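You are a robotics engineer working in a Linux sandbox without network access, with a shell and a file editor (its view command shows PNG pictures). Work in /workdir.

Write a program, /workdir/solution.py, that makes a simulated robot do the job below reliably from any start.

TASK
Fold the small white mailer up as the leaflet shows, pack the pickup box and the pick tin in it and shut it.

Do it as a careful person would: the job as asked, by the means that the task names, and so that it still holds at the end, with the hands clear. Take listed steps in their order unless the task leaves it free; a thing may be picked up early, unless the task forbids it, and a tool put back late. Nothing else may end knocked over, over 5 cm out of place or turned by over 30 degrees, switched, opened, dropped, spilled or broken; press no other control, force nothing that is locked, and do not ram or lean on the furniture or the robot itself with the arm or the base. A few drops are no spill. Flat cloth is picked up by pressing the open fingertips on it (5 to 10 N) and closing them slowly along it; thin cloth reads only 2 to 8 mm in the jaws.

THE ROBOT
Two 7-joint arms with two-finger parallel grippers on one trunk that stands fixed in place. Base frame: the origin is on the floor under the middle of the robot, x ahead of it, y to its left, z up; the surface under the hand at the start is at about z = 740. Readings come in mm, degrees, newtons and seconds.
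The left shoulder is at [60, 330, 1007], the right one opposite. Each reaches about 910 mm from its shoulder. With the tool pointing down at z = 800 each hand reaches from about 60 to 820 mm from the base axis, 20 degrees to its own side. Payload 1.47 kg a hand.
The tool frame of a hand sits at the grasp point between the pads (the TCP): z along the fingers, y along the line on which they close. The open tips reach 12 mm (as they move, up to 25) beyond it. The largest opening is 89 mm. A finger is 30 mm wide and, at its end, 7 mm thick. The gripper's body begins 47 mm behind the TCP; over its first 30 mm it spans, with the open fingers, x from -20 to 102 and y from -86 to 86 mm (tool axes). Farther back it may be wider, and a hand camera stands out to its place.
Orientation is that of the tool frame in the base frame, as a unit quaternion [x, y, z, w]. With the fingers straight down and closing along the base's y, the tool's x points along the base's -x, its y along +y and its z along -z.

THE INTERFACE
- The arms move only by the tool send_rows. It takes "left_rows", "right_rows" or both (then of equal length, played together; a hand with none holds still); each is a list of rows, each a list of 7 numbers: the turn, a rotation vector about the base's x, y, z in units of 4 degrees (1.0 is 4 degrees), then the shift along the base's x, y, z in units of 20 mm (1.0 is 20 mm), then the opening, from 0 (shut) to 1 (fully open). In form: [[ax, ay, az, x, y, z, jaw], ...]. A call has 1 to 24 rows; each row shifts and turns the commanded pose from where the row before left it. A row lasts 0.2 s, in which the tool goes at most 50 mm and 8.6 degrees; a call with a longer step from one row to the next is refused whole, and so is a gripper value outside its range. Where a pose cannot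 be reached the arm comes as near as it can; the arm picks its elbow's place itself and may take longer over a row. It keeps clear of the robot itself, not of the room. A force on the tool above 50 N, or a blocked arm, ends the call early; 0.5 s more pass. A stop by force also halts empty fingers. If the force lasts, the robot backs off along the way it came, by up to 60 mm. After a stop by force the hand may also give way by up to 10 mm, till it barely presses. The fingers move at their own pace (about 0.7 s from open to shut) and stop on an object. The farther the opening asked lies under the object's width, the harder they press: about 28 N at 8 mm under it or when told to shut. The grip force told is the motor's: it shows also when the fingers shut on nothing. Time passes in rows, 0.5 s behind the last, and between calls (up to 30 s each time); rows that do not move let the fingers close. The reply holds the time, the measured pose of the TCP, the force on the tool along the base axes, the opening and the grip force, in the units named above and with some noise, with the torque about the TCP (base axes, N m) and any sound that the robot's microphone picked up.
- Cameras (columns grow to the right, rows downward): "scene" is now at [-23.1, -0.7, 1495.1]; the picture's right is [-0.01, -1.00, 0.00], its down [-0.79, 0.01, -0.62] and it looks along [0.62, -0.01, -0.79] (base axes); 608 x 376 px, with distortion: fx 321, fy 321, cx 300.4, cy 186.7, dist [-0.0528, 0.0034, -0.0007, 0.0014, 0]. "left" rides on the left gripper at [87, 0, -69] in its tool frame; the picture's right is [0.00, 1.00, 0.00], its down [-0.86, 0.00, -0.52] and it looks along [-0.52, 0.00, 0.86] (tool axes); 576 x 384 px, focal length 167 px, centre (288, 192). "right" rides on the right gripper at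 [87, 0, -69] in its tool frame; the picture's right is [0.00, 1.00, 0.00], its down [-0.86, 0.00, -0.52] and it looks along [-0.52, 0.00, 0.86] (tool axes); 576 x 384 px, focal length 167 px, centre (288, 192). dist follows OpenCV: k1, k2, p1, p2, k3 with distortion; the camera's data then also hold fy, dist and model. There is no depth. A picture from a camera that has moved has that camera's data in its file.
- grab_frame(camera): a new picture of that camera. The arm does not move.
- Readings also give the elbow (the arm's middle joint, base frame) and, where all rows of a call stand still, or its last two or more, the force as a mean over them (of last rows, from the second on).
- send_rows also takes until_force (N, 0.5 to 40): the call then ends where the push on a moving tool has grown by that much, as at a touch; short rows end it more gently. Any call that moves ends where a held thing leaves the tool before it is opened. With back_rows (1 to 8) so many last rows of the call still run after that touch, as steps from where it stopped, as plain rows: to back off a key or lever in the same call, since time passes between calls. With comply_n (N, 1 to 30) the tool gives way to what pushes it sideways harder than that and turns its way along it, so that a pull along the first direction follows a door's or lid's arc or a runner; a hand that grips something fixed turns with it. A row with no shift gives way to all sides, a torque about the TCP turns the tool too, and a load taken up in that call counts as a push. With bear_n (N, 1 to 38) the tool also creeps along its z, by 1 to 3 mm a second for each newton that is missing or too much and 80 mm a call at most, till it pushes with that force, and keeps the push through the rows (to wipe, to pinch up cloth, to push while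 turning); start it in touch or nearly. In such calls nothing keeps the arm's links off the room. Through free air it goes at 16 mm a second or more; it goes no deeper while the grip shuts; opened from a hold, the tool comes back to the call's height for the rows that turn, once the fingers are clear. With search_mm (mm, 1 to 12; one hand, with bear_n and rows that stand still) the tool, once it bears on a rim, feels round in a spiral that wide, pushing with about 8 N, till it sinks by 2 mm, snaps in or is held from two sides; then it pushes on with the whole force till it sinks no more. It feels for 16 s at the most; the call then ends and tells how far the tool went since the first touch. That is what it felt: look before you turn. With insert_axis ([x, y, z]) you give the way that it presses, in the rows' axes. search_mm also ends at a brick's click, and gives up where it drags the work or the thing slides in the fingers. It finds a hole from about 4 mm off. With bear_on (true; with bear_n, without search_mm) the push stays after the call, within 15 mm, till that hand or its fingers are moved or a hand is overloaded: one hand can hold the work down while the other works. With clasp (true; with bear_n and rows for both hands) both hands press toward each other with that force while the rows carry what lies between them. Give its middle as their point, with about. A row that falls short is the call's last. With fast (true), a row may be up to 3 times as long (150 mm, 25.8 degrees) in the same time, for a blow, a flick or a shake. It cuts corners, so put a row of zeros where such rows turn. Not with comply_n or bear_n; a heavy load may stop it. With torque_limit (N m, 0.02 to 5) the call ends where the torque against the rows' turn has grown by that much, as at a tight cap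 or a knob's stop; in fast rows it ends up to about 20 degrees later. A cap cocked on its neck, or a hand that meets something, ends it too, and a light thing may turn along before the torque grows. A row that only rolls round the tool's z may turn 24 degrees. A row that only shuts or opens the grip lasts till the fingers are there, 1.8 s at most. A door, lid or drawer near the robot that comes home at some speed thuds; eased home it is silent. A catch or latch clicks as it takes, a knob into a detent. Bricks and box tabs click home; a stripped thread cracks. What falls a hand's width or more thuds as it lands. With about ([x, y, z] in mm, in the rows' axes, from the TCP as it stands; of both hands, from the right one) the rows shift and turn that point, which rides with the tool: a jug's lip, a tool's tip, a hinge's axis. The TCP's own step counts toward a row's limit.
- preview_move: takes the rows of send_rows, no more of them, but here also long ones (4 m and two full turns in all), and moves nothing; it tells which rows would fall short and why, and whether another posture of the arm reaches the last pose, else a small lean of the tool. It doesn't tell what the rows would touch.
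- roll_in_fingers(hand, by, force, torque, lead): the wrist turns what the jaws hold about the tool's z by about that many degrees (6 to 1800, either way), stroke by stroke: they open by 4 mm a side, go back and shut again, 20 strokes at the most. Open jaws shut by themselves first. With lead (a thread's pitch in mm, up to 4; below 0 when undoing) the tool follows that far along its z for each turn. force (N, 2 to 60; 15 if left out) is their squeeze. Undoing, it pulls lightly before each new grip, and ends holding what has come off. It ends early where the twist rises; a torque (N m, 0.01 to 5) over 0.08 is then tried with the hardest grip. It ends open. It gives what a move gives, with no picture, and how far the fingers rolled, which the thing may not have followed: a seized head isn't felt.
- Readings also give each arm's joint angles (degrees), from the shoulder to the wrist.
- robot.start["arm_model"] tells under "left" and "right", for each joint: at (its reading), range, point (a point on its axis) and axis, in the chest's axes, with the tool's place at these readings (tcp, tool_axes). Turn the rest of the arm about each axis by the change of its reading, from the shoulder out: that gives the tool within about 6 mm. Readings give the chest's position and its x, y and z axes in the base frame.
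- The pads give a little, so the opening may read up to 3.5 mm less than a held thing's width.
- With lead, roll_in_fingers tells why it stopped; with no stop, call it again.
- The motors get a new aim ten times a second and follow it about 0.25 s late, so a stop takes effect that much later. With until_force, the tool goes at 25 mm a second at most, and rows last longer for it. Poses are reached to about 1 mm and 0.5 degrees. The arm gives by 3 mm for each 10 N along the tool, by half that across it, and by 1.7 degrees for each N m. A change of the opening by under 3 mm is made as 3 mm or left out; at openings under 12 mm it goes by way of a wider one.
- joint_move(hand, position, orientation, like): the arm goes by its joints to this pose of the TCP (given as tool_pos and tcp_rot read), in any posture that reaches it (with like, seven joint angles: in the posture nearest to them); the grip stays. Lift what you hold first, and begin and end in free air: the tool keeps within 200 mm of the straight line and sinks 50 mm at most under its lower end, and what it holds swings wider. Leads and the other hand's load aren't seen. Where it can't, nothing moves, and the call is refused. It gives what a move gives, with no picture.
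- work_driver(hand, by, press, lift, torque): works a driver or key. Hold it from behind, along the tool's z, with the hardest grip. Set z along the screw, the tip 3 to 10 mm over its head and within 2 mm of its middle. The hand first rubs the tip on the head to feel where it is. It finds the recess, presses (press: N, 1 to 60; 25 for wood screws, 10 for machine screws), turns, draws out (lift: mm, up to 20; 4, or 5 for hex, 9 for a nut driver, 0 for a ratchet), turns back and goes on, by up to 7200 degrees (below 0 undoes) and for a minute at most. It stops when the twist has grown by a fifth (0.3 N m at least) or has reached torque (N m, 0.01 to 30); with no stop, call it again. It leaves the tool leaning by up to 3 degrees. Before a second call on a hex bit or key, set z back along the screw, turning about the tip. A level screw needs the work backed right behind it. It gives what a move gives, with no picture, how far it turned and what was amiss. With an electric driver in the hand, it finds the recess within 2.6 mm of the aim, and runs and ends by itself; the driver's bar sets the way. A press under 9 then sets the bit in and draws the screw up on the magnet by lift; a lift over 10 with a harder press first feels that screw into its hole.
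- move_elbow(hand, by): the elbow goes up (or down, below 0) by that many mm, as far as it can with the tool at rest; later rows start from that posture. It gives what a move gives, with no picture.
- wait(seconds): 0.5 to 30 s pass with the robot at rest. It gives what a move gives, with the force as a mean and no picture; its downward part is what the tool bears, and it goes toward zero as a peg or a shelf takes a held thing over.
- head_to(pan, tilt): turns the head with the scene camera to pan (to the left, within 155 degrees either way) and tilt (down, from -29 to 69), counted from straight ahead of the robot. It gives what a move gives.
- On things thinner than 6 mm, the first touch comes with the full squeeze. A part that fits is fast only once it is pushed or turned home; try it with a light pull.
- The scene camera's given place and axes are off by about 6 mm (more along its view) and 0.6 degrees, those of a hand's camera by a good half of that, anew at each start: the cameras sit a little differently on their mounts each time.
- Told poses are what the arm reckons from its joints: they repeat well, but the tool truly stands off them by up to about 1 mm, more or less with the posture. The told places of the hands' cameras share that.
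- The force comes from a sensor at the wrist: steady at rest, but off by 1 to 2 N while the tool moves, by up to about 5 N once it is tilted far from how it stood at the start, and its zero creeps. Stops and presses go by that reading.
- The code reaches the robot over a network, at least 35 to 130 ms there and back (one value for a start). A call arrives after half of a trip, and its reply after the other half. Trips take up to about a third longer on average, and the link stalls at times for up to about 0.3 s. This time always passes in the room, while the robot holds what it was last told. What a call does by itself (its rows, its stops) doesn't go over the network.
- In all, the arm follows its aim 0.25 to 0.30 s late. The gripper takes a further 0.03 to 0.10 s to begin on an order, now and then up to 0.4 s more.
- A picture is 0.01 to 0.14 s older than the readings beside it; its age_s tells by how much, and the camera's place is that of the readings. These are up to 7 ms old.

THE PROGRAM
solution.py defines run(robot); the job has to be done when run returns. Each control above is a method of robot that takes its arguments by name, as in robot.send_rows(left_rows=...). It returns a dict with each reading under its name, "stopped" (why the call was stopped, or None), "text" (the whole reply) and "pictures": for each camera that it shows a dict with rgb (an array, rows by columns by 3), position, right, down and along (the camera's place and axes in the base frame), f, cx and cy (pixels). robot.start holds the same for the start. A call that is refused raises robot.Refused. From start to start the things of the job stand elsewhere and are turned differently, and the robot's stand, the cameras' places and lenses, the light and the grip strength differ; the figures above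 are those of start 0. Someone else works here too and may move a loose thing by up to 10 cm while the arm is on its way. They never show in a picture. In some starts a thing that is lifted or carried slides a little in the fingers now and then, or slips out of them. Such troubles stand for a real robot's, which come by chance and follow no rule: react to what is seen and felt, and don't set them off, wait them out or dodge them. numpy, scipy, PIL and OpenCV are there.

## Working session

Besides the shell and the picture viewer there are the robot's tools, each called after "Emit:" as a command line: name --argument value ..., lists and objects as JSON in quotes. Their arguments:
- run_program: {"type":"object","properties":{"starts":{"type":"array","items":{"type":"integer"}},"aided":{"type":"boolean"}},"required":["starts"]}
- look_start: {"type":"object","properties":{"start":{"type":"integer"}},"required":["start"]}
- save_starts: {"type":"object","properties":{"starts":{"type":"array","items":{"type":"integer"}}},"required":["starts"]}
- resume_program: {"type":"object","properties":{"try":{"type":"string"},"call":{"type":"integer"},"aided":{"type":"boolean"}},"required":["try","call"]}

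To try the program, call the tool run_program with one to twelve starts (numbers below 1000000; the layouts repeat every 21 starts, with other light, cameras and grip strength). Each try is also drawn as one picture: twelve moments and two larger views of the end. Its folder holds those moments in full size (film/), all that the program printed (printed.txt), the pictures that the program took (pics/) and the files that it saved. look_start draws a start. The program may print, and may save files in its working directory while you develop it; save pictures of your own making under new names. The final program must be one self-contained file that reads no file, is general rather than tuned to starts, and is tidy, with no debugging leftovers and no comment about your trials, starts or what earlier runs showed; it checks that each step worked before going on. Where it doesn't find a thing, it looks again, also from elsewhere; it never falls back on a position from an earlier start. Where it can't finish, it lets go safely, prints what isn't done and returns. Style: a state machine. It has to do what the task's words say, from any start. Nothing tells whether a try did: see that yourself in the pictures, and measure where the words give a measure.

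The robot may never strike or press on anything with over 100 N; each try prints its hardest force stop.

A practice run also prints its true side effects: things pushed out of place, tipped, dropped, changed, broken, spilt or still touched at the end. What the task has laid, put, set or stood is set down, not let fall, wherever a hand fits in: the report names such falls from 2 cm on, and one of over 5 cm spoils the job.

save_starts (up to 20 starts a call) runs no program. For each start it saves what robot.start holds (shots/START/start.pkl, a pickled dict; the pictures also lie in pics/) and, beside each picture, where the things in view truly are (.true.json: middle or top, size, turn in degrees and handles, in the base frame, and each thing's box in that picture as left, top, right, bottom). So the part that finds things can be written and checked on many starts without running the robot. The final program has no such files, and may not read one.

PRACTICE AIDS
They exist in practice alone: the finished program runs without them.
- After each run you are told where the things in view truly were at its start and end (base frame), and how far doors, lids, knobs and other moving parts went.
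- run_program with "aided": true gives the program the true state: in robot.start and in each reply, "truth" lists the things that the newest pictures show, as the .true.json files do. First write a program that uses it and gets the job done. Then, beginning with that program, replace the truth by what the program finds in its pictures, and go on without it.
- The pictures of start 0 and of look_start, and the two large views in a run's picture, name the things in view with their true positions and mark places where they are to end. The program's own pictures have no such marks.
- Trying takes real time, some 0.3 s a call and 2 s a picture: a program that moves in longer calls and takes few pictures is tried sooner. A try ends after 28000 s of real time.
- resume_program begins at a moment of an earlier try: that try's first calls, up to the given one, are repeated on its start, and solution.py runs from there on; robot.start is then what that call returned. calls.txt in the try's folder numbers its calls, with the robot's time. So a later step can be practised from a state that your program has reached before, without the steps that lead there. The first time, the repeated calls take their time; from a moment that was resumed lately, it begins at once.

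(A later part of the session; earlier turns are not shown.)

```bash
cd /workdir && cat e1.py mk.py
```

```text
def shut(b,s):
    h=hands(s)[0]; K=('tuck','l','llw','rlw','M')
    b.path([{h:vblock(p,t,s),'mm':12} for p,t in ((50,113),(40,115),(32,116),(26,116),(21,115))]); b.log('21',H,K)
    def top(p,l):
        P1=lidpt(p,78,0,-1.5); return {h:twotips(P1,P1+36*A(-cosd(l),0,sind(l)),s,0),'mm':6}
    b.path([top(16,-27),top(10,-13)]); b.log('10',H,K)
    b.path([top(4,4),top(0,12)]); b.log('0',H,K)
    b.path([top(-4,12)|{'n':3}]); b.log('down',H,K)
    b.path([top(10,12),top(40,12)|{'mm':20}]); b.log('off',H,K)
def run(robot):
    b=Bot(robot); b.frame((476,-7,740),0); b.j['right']=0; b.truth(b.last)
    shut(b,1)
    b.path([{'left':(b.cmd('left')[0]+A(0,0,80),)},{'left':(b.cmd('left')[0]+A(0,150,80),),'right':(b.cmd('right')[0]+A(20,-150,80),)}]); look(b); b.snap('left',None); b.last=robot.wait(seconds=5); look(b)
import sys,pickle,re,glob,numpy as np
# mk.py exp.py [try call] : builds solution.py; with try+call embeds the commanded poses of that moment
src=open('lib.py').read()+open(sys.argv[1]).read(); init='INIT=None\n'
if len(sys.argv)>2:
    d=glob.glob(f'runs/{sys.argv[2]}*')[0]; n=int(sys.argv[3])
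    line=[l for l in open(d+'/calls.txt') if re.match(rf'\s*{n}\b',l)][0]; print(line[:100])
    t=float(re.findall(r'([\d.]+) ?s',line)[0])
    best=None
    with open(d+'/rec.pkl','rb') as f:
        while True:
            try: r=pickle.load(f)
            except EOFError: break
            if r[2]['time_s']<=t+.06: best=r
    print('rec',best[2]['time_s'])
    init='INIT='+repr({h:(best[0][h].tolist(),best[1][h].tolist()) for h in best[0]})+'\n'
open('solution.py','w').write(init+src)
```

```bash
cd /workdir && sed -n 278,385p lib.py
```

```text
        b.path([E(w,20,0,1,4)]); b.log(f'w{w}',[h],K2)
    b.path([E(60,25,0,1),E(50,60,8,1),E(60,110,15,1,25)]); b.log('free',[h],K2+('M',))
def lift(b,s):
    h=hands(s)[0]; b.path([{h:((0,s*45,60),)},{h:((0,s*90,130),)}])
def earpose(t,e,s,r=36,z=24):
    if e>0: tw,lam=np.interp(t,(0,30,60,90,120),(0,10,30,60,85)),np.interp(t,(30,120),(35,28))
    else: tw,lam=-np.interp(t,(60,150),(0,50)),np.interp(t,(60,150),(20,25))
    R=lean(s*Y,A(-sind(tw),s*cosd(tw),0),lam)
    d=A(-e*sind(t),s*cosd(t),0); n=A(e*cosd(t),s*sind(t),0)
    return touch(A(e*56,s*85,z)+r*d+1.5*n,n,R)
def ears(b,s):
    h=hands(s)[0]; c=h[0]
    for e,k in ((1,c+'be'),(-1,c+'fe')):
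        K=(k,'bw','fw','l'); R=earpose(0,e,s)[1]
        b.path([{h:((e*60,s*190,100),R,0)},{h:((e*108,s*185,45),)},{h:((e*108,s*124,30),)}]+[{h:earpose(t,e,s),'mm':15} for t in (0,30,60,90,120,145,163)]); b.log('over',[h],K)
        b.path([{h:earpose(t,e,s),'mm':20} for t in (145,120,90,65)]+[{h:((e*25,s*150,45),)},{h:((0,s*170,100),)}]); b.log('rest',[h],K+('M',))
def side(b,s):
    h=hands(s)[0]; c=h[0]; K=(c+'ow',c+'wt',c+'iw'); K2=K+('fw','bw')
    E=lambda w,z,l,sd,mm=15:{h:edge(w,z,s,l,sd),'mm':mm}
    b.path([E(225,60,0,-1,40),E(219,8,0,-1,40)]); F0=b.force(h)
    b.path([E(219,-1.5,0,-1,4),E(204,-1.5,0,-1,4)]); b.log('push',[h],K)
    b.path([E(203,15,0,-1,3)]); b.log('lift',[h],K)
    b.path([E(199,31,0,-1,8),E(192,46,8,-1,8),E(184,58,18,-1,10),E(172,68,28,-1,10)]); b.log('curl',[h],K)
    arc=lambda t,l,r=92:E(88.2+r*cosd(t),1.5+r*sind(t),l,-1)
    b.path([E(155,70,30,-1),arc(55,30)]); b.log('55',[h],K)
    b.path([arc(70,30),arc(85,27)]); b.log('85',[h],K2)
    b.path([arc(97,23),E(58,89,18,-1)]); b.log('45',[h],K2); b.snap(h,None)
    b.path([E(42,80,14,-1),E(30,66,10,-1)]); b.log('flat',[h],K2)
    b.path([E(52,55,8,1),E(54,45,6,1),E(58,35,4,1)]); b.log('135',[h],K2)
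    b.path([E(68,25,2,1,10),E(74,22,0,1,6)]); b.log('170',[h],K2)
    for w in (79,83,88):
        b.path([E(w,20,0,1,4)]); b.log(f'w{w}',[h],K2)
    b.path([E(60,25,0,1),E(50,60,8,1),E(60,110,15,1,25)]); b.log('free',[h],K2+('M',))
def brace(b,s,N=25):
    """the hand of side s presses on the two ears there, which sets both end walls upright"""
    h=hands(s)[0]; R=lean(s*Y); K=('fw','bw',h[0]+'fe',h[0]+'be','l')
    P=lambda z,w,F=0:(at(A(0,s*87,z)-comp(b,h)@A(0,0,F),R,w,0))
    b.path([{h:P(110,86)},{h:P(70,86)}]); b.log('above',[h],K)
    b.path([{h:P(60,86,10),'mm':5}]); b.log('touch',[h],K)
    b.path([{h:(None,None,60/89),'n':3}]); b.log('drawn',[h],K+('M',)); print(b.last[h+'_width'],b.last[h+'_grip_force'])
    press(b,h,(0,0,N),tol=4); b.log('braced',[h],K+('M',)); print(b.last[h+'_width'],b.last[h+'_grip_force'])
def side(b,s):
    h=hands(s)[0]; c=h[0]; K=(c+'ow',c+'wt',c+'iw'); K2=K+('fw','bw')
    E=lambda w,z,l,sd,mm=15:{h:edge(w,z,s,l,sd),'mm':mm}
    b.path([E(225,60,0,-1,40),E(219,8,0,-1,40)]); F0=b.force(h)
    b.path([E(219,-1.5,0,-1,4),E(204,-1.5,0,-1,4)]); b.log('push',[h],K)
    b.path([E(203,15,0,-1,3)]); b.log('lift',[h],K)
    arc=lambda t,l,r=92:E(88.2+r*cosd(t),1.5+r*sind(t),l,-1)
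    b.path([E(199,31,0,-1,8),E(192,46,8,-1,8),E(184,58,18,-1,10),E(172,68,28,-1,10),E(155,70,30,-1),arc(55,30),arc(70,30),arc(85,27),arc(97,23),E(58,89,18,-1)]); b.log('45',[h],K2)
    b.path([E(42,80,10,-1),E(33,68,0,-1)]); b.log('flat',[h],K2+('M',))
    R=lean(-X); Q=lambda w,z,o:(A(0,s*(w+o/2),z+reach(o)),R,o/89)
    b.path([{h:((0,s*46,66),R,0)}],deg=20); b.log('turned',[h],K2)
    b.path([{h:Q(49,66,o)} for o in (15,30,45,60)]+[{h:Q(49,66,60),'n':2}]); b.log('open',[h],K2)
    b.path([{h:Q(50,55,60),'mm':8},{h:Q(53,44,60),'mm':8}]); b.log('120',[h],K2)
    b.path([{h:Q(59,34,55),'mm':8},{h:Q(66,27,40),'mm':8}]); b.log('150',[h],K2)
    for o in (30,20,12,0):
        b.path([{h:(A(0,s*84.8,22),R,o/89),'n':2}]); b.log(f'o{o}',[h],K2); print(b.last[h+'_width'],b.last[h+'_grip_force'])
    b.path([{h:(None,None,.45)},{h:((0,s*80,100),)}]); b.log('free',[h],K2+('M',))
def brace(b,s):
    """the hand of side s draws the two ears there together, which sets both end walls upright"""
    h=hands(s)[0]; R=lean(s*Y); K=('fw','bw',h[0]+'fe',h[0]+'be')
    P=lambda z,w:(at(A(0,s*86,z),R,w,0))
    b.path([{h:((0,s*35,40),)},{h:((0,s*55,78),R)},{h:P(74,88)},{h:P(68,88)},{h:P(54,88),'mm':5}]); b.log('touch',[h],K)
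    b.path([{h:P(z,w)} for z,w in ((53,80),(52,72),(51,64),(50,56),(49,50))]+[{h:P(49,50),'n':2}]); b.log('drawn',[h],K+('M',)); print(b.last[h+'_width'],b.last[h+'_grip_force'])
def raise_side(b,s):
    h=hands(s)[0]; c=h[0]; K=(c+'ow',c+'wt',c+'iw'); K2=K+('fw','bw')
    E=lambda w,z,l,sd,mm=15:{h:edge(w,z,s,l,sd),'mm':mm}
    b.path([E(225,60,0,-1,40),E(219,8,0,-1,40)]); F0=b.force(h)
    b.path([E(219,-1.5,0,-1,4),E(204,-1.5,0,-1,4)]); b.log('push',[h],K)
    b.path([E(204,10,0,-1,3),E(203,21,0,-1,4)]); b.log('lift',[h],K)
    b.path([E(199,22,34,-1),E(190,22,34,-1,6)]); b.log('tilt',[h],K)
    arc=lambda t,l,r=85:E(88.2+r*cosd(t),1.5+r*sind(t),l,-1)
    b.path([arc(15,34),arc(30,34)]); b.log('30',[h],K)
    b.path([arc(45,34),arc(60,34)]); b.log('60',[h],K)
    b.path([arc(75,32),arc(90,28,88),arc(102,22,92),E(56,89,16,-1)]); b.log('45',[h],K2)
    b.path([E(42,80,8,-1)]); b.log('70',[h],K2+('M',))
def roll(b,s):
    h=hands(s)[0]; c=h[0]; K=(c+'ow',c+'wt',c+'iw'); K2=K+('fw','bw')
    R=lean(-X); Q=lambda w,z,o:(A(0,s*(w+o/2),z+reach(o)),R,o/89)
    b.path([{h:edge(33,68,s,0,-1),'mm':10}]); b.log('flat',[h],K2)
    b.path([{h:((0,s*46,66),R,0)}],deg=20); b.log('turned',[h],K2)
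    b.path([{h:Q(49,66,o)} for o in (15,30,45,60)]+[{h:Q(49,66,60),'n':2}]); b.log('open',[h],K2)
    b.path([{h:Q(50,55,60),'mm':8},{h:Q(53,44,60),'mm':8}]); b.log('120',[h],K2)
    b.path([{h:Q(59,34,55),'mm':8},{h:Q(66,27,40),'mm':8}]); b.log('150',[h],K2)
    for o in (30,20,12,0):
        b.path([{h:(A(0,s*84.8,22),R,o/89),'n':2}]); b.log(f'o{o}',[h],K2); print(b.last[h+'_width'],b.last[h+'_grip_force'])
    b.path([{h:(None,None,.45)},{h:((0,s*80,100),)}]); b.snap(h,None); b.log('free',[h],K2+('M',))
def brace(b,s):
    """the hand of side s draws the two ears there together, which sets both end walls upright"""
    h=hands(s)[0]; R=lean(s*Y); K=('fw','bw',h[0]+'fe',h[0]+'be')
    P=lambda u,z,w:(at(A(u,s*86,z),R,w,0))
    b.path([{h:((0,s*35,40),)},{h:((0,s*55,78),R)},{h:P(3,74,88)},{h:P(3,68,88)},{h:P(2,52,88),'mm':5}]); b.log('touch',[h],K)
    b.path([{h:P(u,z,w)} for u,z,w in ((1,50,80),(0,48,72),(-1,47,64),(-2,46,56),(-3,45,50),(-4,44,44))]+[{h:P(-4,44,44),'n':2}]); b.log('drawn',[h],K+('M',)); print(b.last[h+'_width'],b.last[h+'_grip_force'])
def raise_side(b,s):
    h=hands(s)[0]; c=h[0]; K=(c+'ow',c+'wt',c+'iw'); K2=K+('fw','bw')
    E=lambda w,z,l,sd,mm=15:{h:edge(w,z,s,l,sd),'mm':mm}
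    b.path([E(225,60,0,-1,40),E(219,8,0,-1,40)]); F0=b.force(h)
    b.path([E(219,-1.5,0,-1,4),E(205,-1.5,0,-1,4)]); b.log('push',[h],K)
    b.path([E(205,10,0,-1,3),E(204,21,0,-1,4)]); b.log('lift',[h],K)
    arc=lambda t,l,r=85:E(88.2+r*cosd(t),1.5+r*sind(t),l,-1)
    b.path([E(199,22,34,-1),E(190,22,34,-1,6),arc(15,34),arc(30,34),arc(45,34),arc(60,34),arc(75,30),arc(90,20,88),arc(100,10,92),E(62,93,0,-1)]); b.log('45',[h],K2)
    b.path([{h:((0,s*69,93),lean(-X),0)}],deg=20)
    b.path([{h:jaws(s,69,93,69+o,0)} for o in (12,25,38,50)]+[{h:jaws(s,52,82,102,0),'mm':10}]); b.log('70',[h],K2+('M',))
def jaws(s,w,z,w2,l):
    """the inner pad's end at (w,z), the outer pad's end at w2, leaning outward by l"""
    R=lean(-X,s*Y,l); o=(w2-w)/cosd(l)
    return (A(0,s*(w+w2)/2,z-o/2*sind(l))-reach(o)*R[:,2],R,o/89)
def roll(b,s):
```

```bash
cd /workdir && cat chk.py t.py top.py ortho.py show.py rec.py; ls runs; ls shots/0 shots/0/pics; cat shots/0/pics/000_scene.true.json | head -c 5000
```

```text
# hand vs mailer clearance model (dev)
INIT=None
exec(open('lib.py').read())
def panels(a):
    """name -> 3D polygon (mid plane)"""
    g=lambda k:a.get(k,0); out={}
    def hinge(T,p,ax,deg):
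        R=rotv(ax,deg); p=A(*p,0); return (T[0]@R,T[0]@(p-R@p)+T[1])
    def put(n,T,P): out[n]=(T,np.array(P,float))
    B=(np.eye(3),A(0,0,1.5)); put('base',B,[(-54,-88),(54,-88),(54,88),(-54,88)])
    F=hinge(B,(-54,0),Y,g('fw')); put('fw',F,[(-54,-85),(-112.4,-85),(-112.4,85),(-54,85)])
    K=hinge(B,(54,0),-Y,g('bw')); put('bw',K,[(54,-85),(113.2,-85),(113.2,85),(54,85)])
    L=hinge(K,(113.2,0),-Y,g('l')); put('l',L,[(113.2,-77.2),(218,-77.2),(218,77.2),(113.2,77.2)])
    U=hinge(L,(218,0),-Y,g('tuck')); put('tuck',U,[(218,-72),(255,-72),(270,-55),(270,55),(255,72),(218,72)])
    for c,s in (('l',1),('r',-1)):
        m=lambda P,t=1:[(t*u,s*v) for u,v in P]
        E=[(56.5,85),(110,85),(110,108),(96,133),(56.5,133)]
        put(c+'fe',hinge(F,(0,s*85),s*X,g(c+'fe')),m(E,-1)); put(c+'be',hinge(K,(0,s*85),s*X,g(c+'be')),m(E))
        put(c+'lw',hinge(L,(0,s*77.2),s*X,g(c+'lw')),m([(113,77.2),(120,92),(130,106),(145,118),(160,126),(195,127),(211,77.2)]))
        O=hinge(B,(0,s*88.2),s*X,g(c+'ow')); put(c+'ow',O,m([(-56,88.2),(56,88.2),(56,147.2),(-56,147.2)]))
        W=hinge(O,(0,s*147.2),s*X,g(c+'wt')); put(c+'wt',W,m([(-52,147.2),(52,147.2),(52,154.1),(-52,154.1)]))
        put(c+'iw',hinge(W,(0,s*154.1),s*X,g(c+'iw')),m([(-52,154.1),(52,154.1),(48,209.4),(-48,209.4)]))
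    return out
def points(a,step=3):
    out={}
    for n,(T,P) in panels(a).items():
        lo,hi=P.min(0),P.max(0); G=np.stack(np.meshgrid(np.arange(lo[0],hi[0],step),np.arange(lo[1],hi[1],step)),-1).reshape(-1,2)
        G=G[[cv2.pointPolygonTest(P.astype('f4'),(float(x),float(y)),False)>=0 for x,y in G]]
        E=np.vstack([np.linspace(P[i-1],P[i],int(np.linalg.norm(P[i]-P[i-1])/1.5)+2) for i in range(len(P))])
        Q=np.c_[np.vstack([G,E]),np.zeros(len(G)+len(E))]; out[n]=Q@T[0].T+T[1]
    return out
from scipy.spatial import ConvexHull
def frus(*lv): # levels (h,x0,x1,y0,y1)
    return ConvexHull([(x,y,-h) for h,x0,x1,y0,y1 in lv for x in(x0,x1) for y in(y0,y1)]).equations
from functools import lru_cache
@lru_cache(None)
def parts(w):
    r=-reach(w) if w else 0; c=w/2; P={}
    for s in (1,-1):
        P[f'tip{s}']=frus((r,-15,15,s*c,s*(c+6.5)),(r+10,-15,15,s*c,s*(c+6.5)))
        P[f'fin{s}']=frus((r+10,-15,15,s*c,s*(c+12.5)),(r+40,-15,15,s*c,s*(c+12.5)))
        P[f'flare{s}']=frus((r+40,-15,15,s*c,s*(c+12.5)),(r+60,-15,15,s*c,s*(c*.85+50)),(r+88,-15,15,s*c,s*(c*.85+50)))
    P['body']=frus((71,-25,25,-50,50),(100,-37,37,-50,50),(178,-37,37,-50,50))
    P['block']=frus((108,-57,-34,-17,17),(143,-57,-34,-17,17))
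    P['cam']=frus((95,75,108,-14,14),(125,75,108,-14,14)); P['bracket']=frus((115,30,90,-14,14),(150,30,60,-14,14))
    P['flange']=frus((178,-38,38,-38,38),(300,-45,45,-45,45))
    return P
def clear(pts,tip,R,j=0,lim=2):
    w=round(j*89); res=[]
    for n,Q in pts.items():
        q=(Q-tip)@R; best=min(((q@e[:,:3].T+e[:,3]).max(1).min()-1.5,k) for k,e in parts(w).items())
        if best[0]<lim: res.append(f'{n}:{best[1]}:{best[0]:.0f}')
    return ' '.join(res)
def floor(tip,R,j=0):
    from scipy.spatial import HalfspaceIntersection
    w=round(j*89); r=-reach(w) if w else 0;c=w/2
    V={'cam':[(x,y,-h) for x in(75,108) for y in(-14,14) for h in(95,125)],'block':[(-57,y,-108) for y in(-17,17)],'flare':[(x,s*(c*.85+50),-r-60) for x in(-15,15) for s in(1,-1)],'tip':[(x,s*(c+6.5),-r) for x in(-15,15) for s in(1,-1)]}
    return {k:round(float((np.array(v)@R.T+tip)[:,2].min())) for k,v in V.items()}
exec(open('chk.py').read())
def hh(p,q):
    from scipy.spatial import HalfspaceIntersection
    G=np.stack(np.meshgrid(np.arange(-60,112,4),np.arange(-88,89,4),-np.arange(0,300,4)),-1).reshape(-1,3)
    m=np.zeros(len(G),bool)
    for e in parts(round(p[2]*89)).values(): m|=(G@e[:,:3].T+e[:,3]).max(1)<1
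    W=G[m]@p[1].T+p[0]; w=(W-q[0])@q[1]
    return min((round((w@e[:,:3].T+e[:,3]).max(1).min()),k) for k,e in parts(round(q[2]*89)).items())
s=-1
R=lean(-s*Y,-s*Y,20); Hd=(A(0,-s*30,3+low(R)),R,0)
print('holder',clear(points(dict(fw=88,bw=90,l=-10,low=90,lwt=90,liw=90)),*Hd,lim=8))
for e in (1,-1):
  for t in (0,30,60,90,120,150,175):
    p=earpose(t,e,s); k='rbe' if e>0 else 'rfe'
    a=dict(fw=86,bw=80,l=-25,rbe=90,rfe=-33,lbe=-33,lfe=-33); a[k]=t
    print(e,t,p[0],clear(points(a),*p,lim=4),hh(p,Hd))
for w,z,l,sd in ((88,101,30,-1),(60,92,20,-1),(30,66,10,-1),(52,55,8,1),(56,38,5,1),(68,26,0,1),(82,20,0,1)):
    p=edge(w,z,s,l,sd); print(w,z,p[0],hh(p,Hd),clear(points(dict(fw=86,bw=85,l=-10)),*p,lim=8))
import json,glob,pickle,numpy as np,cv2,sys
def proj(pic,P):
    Rm=np.array([pic['right'],pic['down'],pic['along']]); c=(P-np.array(pic['position']))@Rm.T
    x,y=c[...,0]/c[...,2],c[...,1]/c[...,2]
    d=pic.get('dist')
    if d is not None:
        k1,k2,p1,p2,k3=d; r=x*x+y*y; s=1+k1*r+k2*r*r+k3*r**3
        x,y=x*s+2*p1*x*y+p2*(r+2*x*x),y*s+p1*(r+2*y*y)+2*p2*x*y
    return pic['cx']+pic['f']*x,pic['cy']+pic.get('fy',pic['f'])*y
if __name__=='__main__':
    ims=[]
    for s in range(21):
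        st=pickle.load(open(f'shots/{s}/start.pkl','rb')); p=st['pictures']['scene']
        xs=np.arange(1100,200,-4.);ys=np.arange(800,-800,-4.)
        P=np.stack([*np.meshgrid(xs,ys,indexing='ij'),np.full((len(xs),len(ys)),741.)],-1)
        u,v=proj(p,P); im=cv2.remap(p['rgb'][...,::-1].copy(),u.astype('f4'),v.astype('f4'),cv2.INTER_LINEAR)
        for x in range(300,1100,100): cv2.line(im,(0,(1100-x)//4),(8 if x!=500 else 20,(1100-x)//4),(0,255,255))
        cv2.drawMarker(im,(200,150),(0,0,255),cv2.MARKER_CROSS,10)
        cv2.putText(im,str(s),(24,16),0,.55,(0,255,255),1); ims.append(im)
    ims+= [ims[0]*0]*3
    cv2.imwrite('v/a.png',np.vstack([np.hstack(ims[i:i+4]) for i in range(0,24,4)]))
import cv2,json,numpy as np
def ortho(path,c,yaw,z=743,sc=3,U=(-130,290),V=(-230,230)):
    im=cv2.imread(path+'.png'); p=json.load(open(path+'.json'))
    u,v=np.meshgrid(np.arange(U[1],U[0],-1/sc),np.arange(V[1],V[0],-1/sc),indexing='ij')
    a=np.radians(yaw); P=np.stack([c[0]+u*np.cos(a)-v*np.sin(a),c[1]+u*np.sin(a)+v*np.cos(a),0*u+z],-1)-p['position']
    d=P@p['along']; x=P@p['right']/d*p['f']+p['cx']-.5; y=P@p['down']/d*p['f']+p['cy']-.5
    o=cv2.remap(im,x.astype('f4'),y.astype('f4'),cv2.INTER_CUBIC)
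    for k in range(-300,300,20):
        cv2.putText(o,str(k),(int((V[1]-k)*sc)-10,12),0,.35,(255,0,0)); cv2.putText(o,str(k),(0,int((U[1]-k)*sc)+4),0,.35,(255,0,0))
        for l in range(-300,300,20): cv2.circle(o,(int((V[1]-k)*sc),int((U[1]-l)*sc)),1,(0,0,255))
    return o
if __name__=='__main__':
    cv2.imwrite('v/a.png',ortho('runs/003_start0/pics/013_right',(568,-66),-4))
import sys,glob,cv2,numpy as np,os
# usage: show.py [run] pattern... ; montage of the pictures of a run
args=sys.argv[1:]
runs=sorted(glob.glob('/workdir/runs/*'))
run=runs[-1]
if args and args[0].startswith('r='): run=[r for r in runs if os.path.basename(r).startswith(args[0][2:])][-1]; args=args[1:]
sc=1.0; cols=3
if args and args[0].startswith('s='): sc=float(args[0][2:]); args=args[1:]
if args and args[0].startswith('c='): cols=int(args[0][2:]); args=args[1:]
fs=[f for f in sorted(glob.glob(run+'/pics/*.png')) if not os.path.basename(f).startswith('000')]
print(run,[os.path.basename(f)[:-4] for f in fs])
if args: fs=eval('fs['+args[0]+']') if ':' in args[0] else [fs[int(i)] for i in args[0].split(',')]
ims=[]
for f in fs:
    im=cv2.imread(f)
    if 'scene' in f: im=cv2.resize(im[70:262,160:448],None,fx=2,fy=2,interpolation=cv2.INTER_CUBIC)
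    else: im=im[::-1,::-1].copy()
    im=cv2.resize(im,None,fx=sc,fy=sc,interpolation=cv2.INTER_CUBIC if sc>1 else cv2.INTER_AREA)
    cv2.putText(im,os.path.basename(f)[:-4],(4,16),0,.55,(0,255,255),1); ims.append(im)
cols=min(cols,len(ims))
while len(ims)%cols: ims.append(np.zeros_like(ims[0]))
cv2.imwrite('/workdir/v/a.png',np.vstack([np.hstack(ims[i:i+cols]) for i in range(0,len(ims),cols)]))
import pickle,sys,glob,numpy as np
np.set_printoptions(precision=1,suppress=True,linewidth=200)
d=sorted(glob.glob(f'runs/{sys.argv[1]}*'))[0]; f=open(d+'/rec.pkl','rb'); i=0
a,b=(int(sys.argv[2]),int(sys.argv[3])) if len(sys.argv)>2 else (0,999)
while True:
    try: p,R,r=pickle.load(f)
    except EOFError: break
    if a<=i<b: print(i,r['time_s'],*[f"{h[0]} {np.array(r[h+'_tool_pos'])} e{np.array(r[h+'_tool_pos'])-p[h]} F{np.array(r[h+'_contact_force'])}" for h in('left','right')])
    i+=1
003_start0
004_start20
005_start20
006_start20
007_start20
008_start20
009_start20
010_start20
011_start20
012_start20
013_start20
014_start13
014_start20
015_start13
015_start20
016_start20
017_start16
018_start16
019_start16
020_start16
021_start16
022_start16
023_start16
024_start16
025_start16
026_start16
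027_start16
028_start16
029_start16
030_start16
031_start16
032_start16
033_start16
034_start16
035_start16
036_start16
037_start16
038_start16
039_start16
040_start16
041_start16
042_start16
043_start16
044_start16
045_start16
shots/0:
pics
start.pkl

shots/0/pics:
000_left.json
000_left.png
000_left.true.json
000_right.json
000_right.png
000_right.true.json
000_scene.json
000_scene.png
000_scene.true.json
{"time_s": 0.0, "things": [{"name": "small white mailer", "centre": [568.0, -66.0, 741.0], "size": [176.0, 108.0, 3.0], "yaw": -94.0, "tilt": 0, "foot_top_z": [740.0, 743.0], "box": [290, 168, 350, 201]}, {"name": "pickup box", "centre": [579.0, 262.0, 749.0], "size": [92.0, 42.0, 19.0], "yaw": -73.0, "tilt": 0, "foot_top_z": [740.0, 759.0], "box": [195, 169, 229, 190]}, {"name": "small white mailer inside", "top": [572.0, -66.0, 743.0], "size": [132.0, 81.0], "yaw": -94.0}, {"name": "pick tin", "centre": [594.0, -343.0, 748.0], "size": [50.0, 50.0, 16.0], "yaw": -3.0, "tilt": 0, "foot_top_z": [740.0, 756.0], "box": [402, 167, 420, 183]}, {"name": "small white mailer right inner wall", "centre": [555.0, -248.0, 741.0], "handles": [[553.0, -269.0, 741.0]], "moves": "turns", "axis": [-1.0, 0.07, 0.0], "pivot": [557.0, -219.0, 741.0], "now": 0.0, "shut_open": [90.0, 0.0], "box": [370, 174, 393, 201]}, {"name": "small white mailer right wall top", "centre": [557.0, -216.0, 741.0], "moves": "turns", "axis": [-1.0, 0.07, 0.0], "pivot": [557.0, -212.0, 741.0], "now": 0.0, "shut_open": [90.0, 0.0], "box": [369, 174, 373, 201]}, {"name": "small white mailer right outer wall", "centre": [560.0, -183.0, 741.0], "moves": "turns", "axis": [-1.0, 0.07, 0.0], "pivot": [562.0, -154.0, 741.0], "now": -0.0, "shut_open": [90.0, 0.0], "box": [349, 171, 371, 202]}, {"name": "small white mailer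 right front ear", "centre": [478.0, -168.0, 741.0], "handles": [[481.0, -186.0, 741.0]], "moves": "turns", "axis": [-1.0, 0.07, 0.0], "pivot": [478.0, -144.0, 741.0], "now": -0.0, "shut_open": [90.0, 0.0], "box": [349, 201, 367, 217]}, {"name": "small white mailer right back ear", "centre": [642.0, -180.0, 741.0], "handles": [[637.0, -198.0, 741.0]], "moves": "turns", "axis": [-1.0, 0.07, 0.0], "pivot": [646.0, -157.0, 741.0], "now": 0.0, "shut_open": [90.0, 0.0], "box": [348, 158, 364, 172]}, {"name": "small white mailer front wall", "centre": [485.0, -59.0, 741.0], "moves": "turns", "axis": [0.07, 1.0, 0.0], "pivot": [514.0, -62.0, 741.0], "now": 0.0, "shut_open": [90.0, 0.0], "box": [288, 196, 350, 217]}, {"name": "small white mailer right lid wing", "centre": [726.0, -176.0, 741.0], "handles": [[736.0, -197.0, 741.0]], "moves": "turns", "axis": [-1.0, 0.07, 0.0], "pivot": [726.0, -155.0, 741.0], "now": 0.0, "shut_open": [90.0, 0.0], "box": [345, 136, 360, 157]}, {"name": "small white mailer back wall", "centre": [652.0, -72.0, 741.0], "moves": "turns", "axis": [-0.07, -1.0, 0.0], "pivot": [622.0, -70.0, 741.0], "now": -0.0, "shut_open": [90.0, 0.0], "box": [293, 154, 349, 172]}, {"name": "small white mailer lid", "centre": [733.0, -78.0, 741.0], "moves": "turns", "axis": [-0.07, -1.0, 0.0], "pivot": [681.0, -74.0, 741.0], "now": -0.0, "shut_open": [90.0, 0.0], "box": [298, 132, 345, 157]}, {"name": "lamp jewel", "centre": [448.0, -230.0, 585.0], "size": [22.0, 22.0, 20.0], "yaw": -90.0, "tilt": 0, "foot_top_z": [575.0, 595.0], "box": [367, 243, 375, 248]}, {"name": "small white mailer left front ear", "centre": [494.0, 49.0, 741.0], "handles": [[500.0, 67.0, 741.0]], "moves": "turns", "axis": [1.0, -0.07, 0.0], "pivot": [491.0, 25.0, 741.0], "now": -0.0, "shut_open":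 [90.0, 0.0], "box": [272, 196, 291, 213]}, {"name": "amplifier chassis", "centre": [520.0, 455.0, 624.0], "size": [300.0, 220.0, 108.0], "yaw": -90.0, "tilt": 0, "foot_top_z": [570.0, 678.0], "box": [103, 243, 204, 257]}]}
```

```bash
cd /workdir && ls runs/037_start16 runs/045_start16; sed -n 255,279p lib.py; cat runs/045_start16/calls.txt | cut -c1-150 | head -170
```

```text
runs/037_start16:
calls.txt
film
film.png
pics
printed.txt
rec.pkl
solution.py

runs/045_start16:
calls.txt
film
film.png
pics
printed.txt
rec.pkl
solution.py
    for e,k in ((1,c+'be'),(-1,c+'fe')):
        K=(k,'bw','fw','l'); R=earpose(0,e,s)[1]
        b.path([{h:((e*60,s*190,100),R,0)},{h:((e*108,s*185,45),)},{h:((e*108,s*124,30),)}]); b.log('at',[h],K)
        b.path([{h:earpose(t,e,s),'mm':15} for t in (0,30,60,90,120,150,175)]); b.log('over',[h],K)
        b.path([{h:earpose(t,e,s),'mm':20} for t in (150,120,90,65)]+[{h:((e*25,s*150,45),)},{h:((0,s*170,100),)}]); b.log('rest',[h],K+('M',))
def edge(w,z,s,l,side):
    """bottom edge of the finger (side -1 inner, +1 outer) at (w,z)"""
    R=lean(s*Y,s*Y,l); return (A(0,s*w,z)-side*15*R[:,0],R,0)
def side(b,s):
    h=hands(s)[0]; c=h[0]; K=(c+'ow',c+'wt',c+'iw'); K2=K+('fw','bw')
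    b.path([{h:((0,s*240,60),lean(s*Y),0)}])
    prise(b,h,s,88.2,121.2+8.5,0,7,25,K,ax=Y,cam=s*Y)
    E=lambda w,z,l,sd,mm=15:{h:edge(w,z,s,l,sd),'mm':mm}
    b.path([E(225,25,30,-1,25),E(215,18,30,-1,10)]); b.log('under',[h],K)
    arc=lambda t,r=100:E(88.2+r*cosd(t),1.5+r*sind(t),30,-1)
    b.path([E(195,18,30,-1),arc(15),arc(30)]); b.log('30',[h],K)
    b.path([arc(45),arc(60),arc(75)]); b.log('75',[h],K2)
    b.path([arc(90)]); b.log('90',H,K2); b.snap('scene',None)
    b.path([E(72,98,25,-1),E(58,90,20,-1)]); b.log('45',[h],K2)
    b.path([E(42,80,15,-1),E(30,66,10,-1)]); b.log('flat',[h],K2)
    b.path([E(52,55,8,1),E(54,45,6,1),E(58,35,4,1)]); b.log('135',[h],K2)
    b.path([E(68,25,2,1,10),E(74,22,0,1,6)]); b.log('170',[h],K2)
    for w in (79,83,88):
        b.path([E(w,20,0,1,4)]); b.log(f'w{w}',[h],K2)
    b.path([E(60,25,0,1),E(50,60,8,1),E(60,110,15,1,25)]); b.log('free',[h],K2+('M',))
1 5.7 s joint_move
2 11.1 s joint_move
3 12.3 s head_to
4 12.4 s grab_frame
5 16.4 s send_rows
6 19.9 s send_rows
7 21.1 s send_rows
8 21.1 s grab_frame
9 24.4 s send_rows
10 25.2 s send_rows
11 26.5 s send_rows
12 28.3 s send_rows
13 29.5 s send_rows
14 33.4 s send_rows
15 34.6 s send_rows
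16 38.6 s send_rows
17 40.1 s send_rows
18 42.8 s send_rows
19 44.8 s send_rows
20 48.1 s send_rows
21 49.9 s send_rows
22 51.3 s send_rows
23 52.8 s send_rows
24 53.9 s send_rows
25 54.9 s send_rows
26 55.8 s send_rows
27 58.0 s send_rows
28 61.0 s send_rows
29 61.1 s grab_frame
30 62.7 s send_rows
31 64.8 s send_rows
32 66.4 s send_rows
33 67.2 s send_rows
34 68.1 s send_rows
35 69.1 s send_rows
36 71.1 s send_rows
37 72.0 s send_rows
38 72.8 s send_rows
39 74.7 s send_rows
40 76.3 s send_rows
41 77.5 s send_rows
42 80.2 s send_rows
43 81.8 s send_rows
44 83.6 s send_rows
45 85.1 s send_rows
46 86.2 s send_rows
47 87.0 s send_rows
48 89.1 s send_rows
49 91.7 s send_rows
50 93.9 s send_rows
51 96.6 s send_rows
52 98.8 s send_rows
53 101.4 s send_rows
54 103.7 s send_rows
55 104.5 s send_rows
56 110.0 s send_rows
57 112.8 s send_rows
58 112.8 s grab_frame
59 118.5 s send_rows
60 120.1 s send_rows
61 121.3 s send_rows
62 126.9 s send_rows
63 130.4 s send_rows
64 135.2 s send_rows
65 137.5 s send_rows
66 139.1 s send_rows
67 141.9 s send_rows
68 143.2 s send_rows
69 144.0 s send_rows
70 144.8 s send_rows
71 150.2 s send_rows
72 153.1 s send_rows
73 157.9 s send_rows
74 160.1 s send_rows
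75 160.2 s grab_frame
76 161.2 s send_rows
77 162.1 s send_rows
78 163.7 s send_rows
79 165.8 s send_rows
80 167.8 s send_rows
81 173.0 s send_rows
82 174.7 s send_rows
83 176.7 s send_rows
84 176.8 s grab_frame
85 180.2 s send_rows
86 182.4 s send_rows
87 189.1 s send_rows
88 192.7 s send_rows
89 193.7 s send_rows
90 195.2 s send_rows
91 196.6 s send_rows
92 198.0 s send_rows
93 199.2 s send_rows
94 200.2 s send_rows
95 201.3 s send_rows
96 202.7 s send_rows
97 202.8 s grab_frame
98 204.2 s send_rows
99 204.2 s grab_frame
100 205.1 s send_rows
101 206.1 s send_rows
102 207.3 s send_rows
103 208.2 s send_rows
104 209.0 s send_rows
105 210.8 s send_rows
106 212.9 s send_rows
107 214.9 s send_rows
108 220.1 s send_rows
109 222.5 s send_rows
110 224.6 s send_rows
111 228.3 s send_rows
112 230.0 s send_rows
113 231.2 s send_rows
114 233.2 s send_rows
115 234.6 s send_rows
116 235.6 s send_rows
117 236.9 s send_rows
118 237.7 s send_rows
119 238.6 s send_rows
120 242.3 s send_rows
121 242.3 s grab_frame
122 247.5 s joint_move
123 251.8 s joint_move
124 254.8 s send_rows
125 258.6 s send_rows
126 263.7 s send_rows
127 268.3 s send_rows
128 269.7 s send_rows
129 269.8 s grab_frame
130 271.9 s send_rows
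131 271.9 s grab_frame
132 275.5 s send_rows
133 279.1 s send_rows
134 282.8 s send_rows
135 284.4 s send_rows
136 286.2 s send_rows
137 289.9 s send_rows
138 291.5 s send_rows
139 293.7 s send_rows
140 299.1 s send_rows
141 300.4 s send_rows
142 302.2 s send_rows
143 304.6 s send_rows
144 306.6 s send_rows
145 311.5 s send_rows
146 313.4 s send_rows
147 316.1 s send_rows
148 317.7 s send_rows
149 319.3 s send_rows
150 320.6 s send_rows
151 322.6 s send_rows
152 324.6 s send_rows
153 324.7 s grab_frame
154 324.8 s grab_frame
155 330.3 s wait
156 330.4 s grab_frame
```

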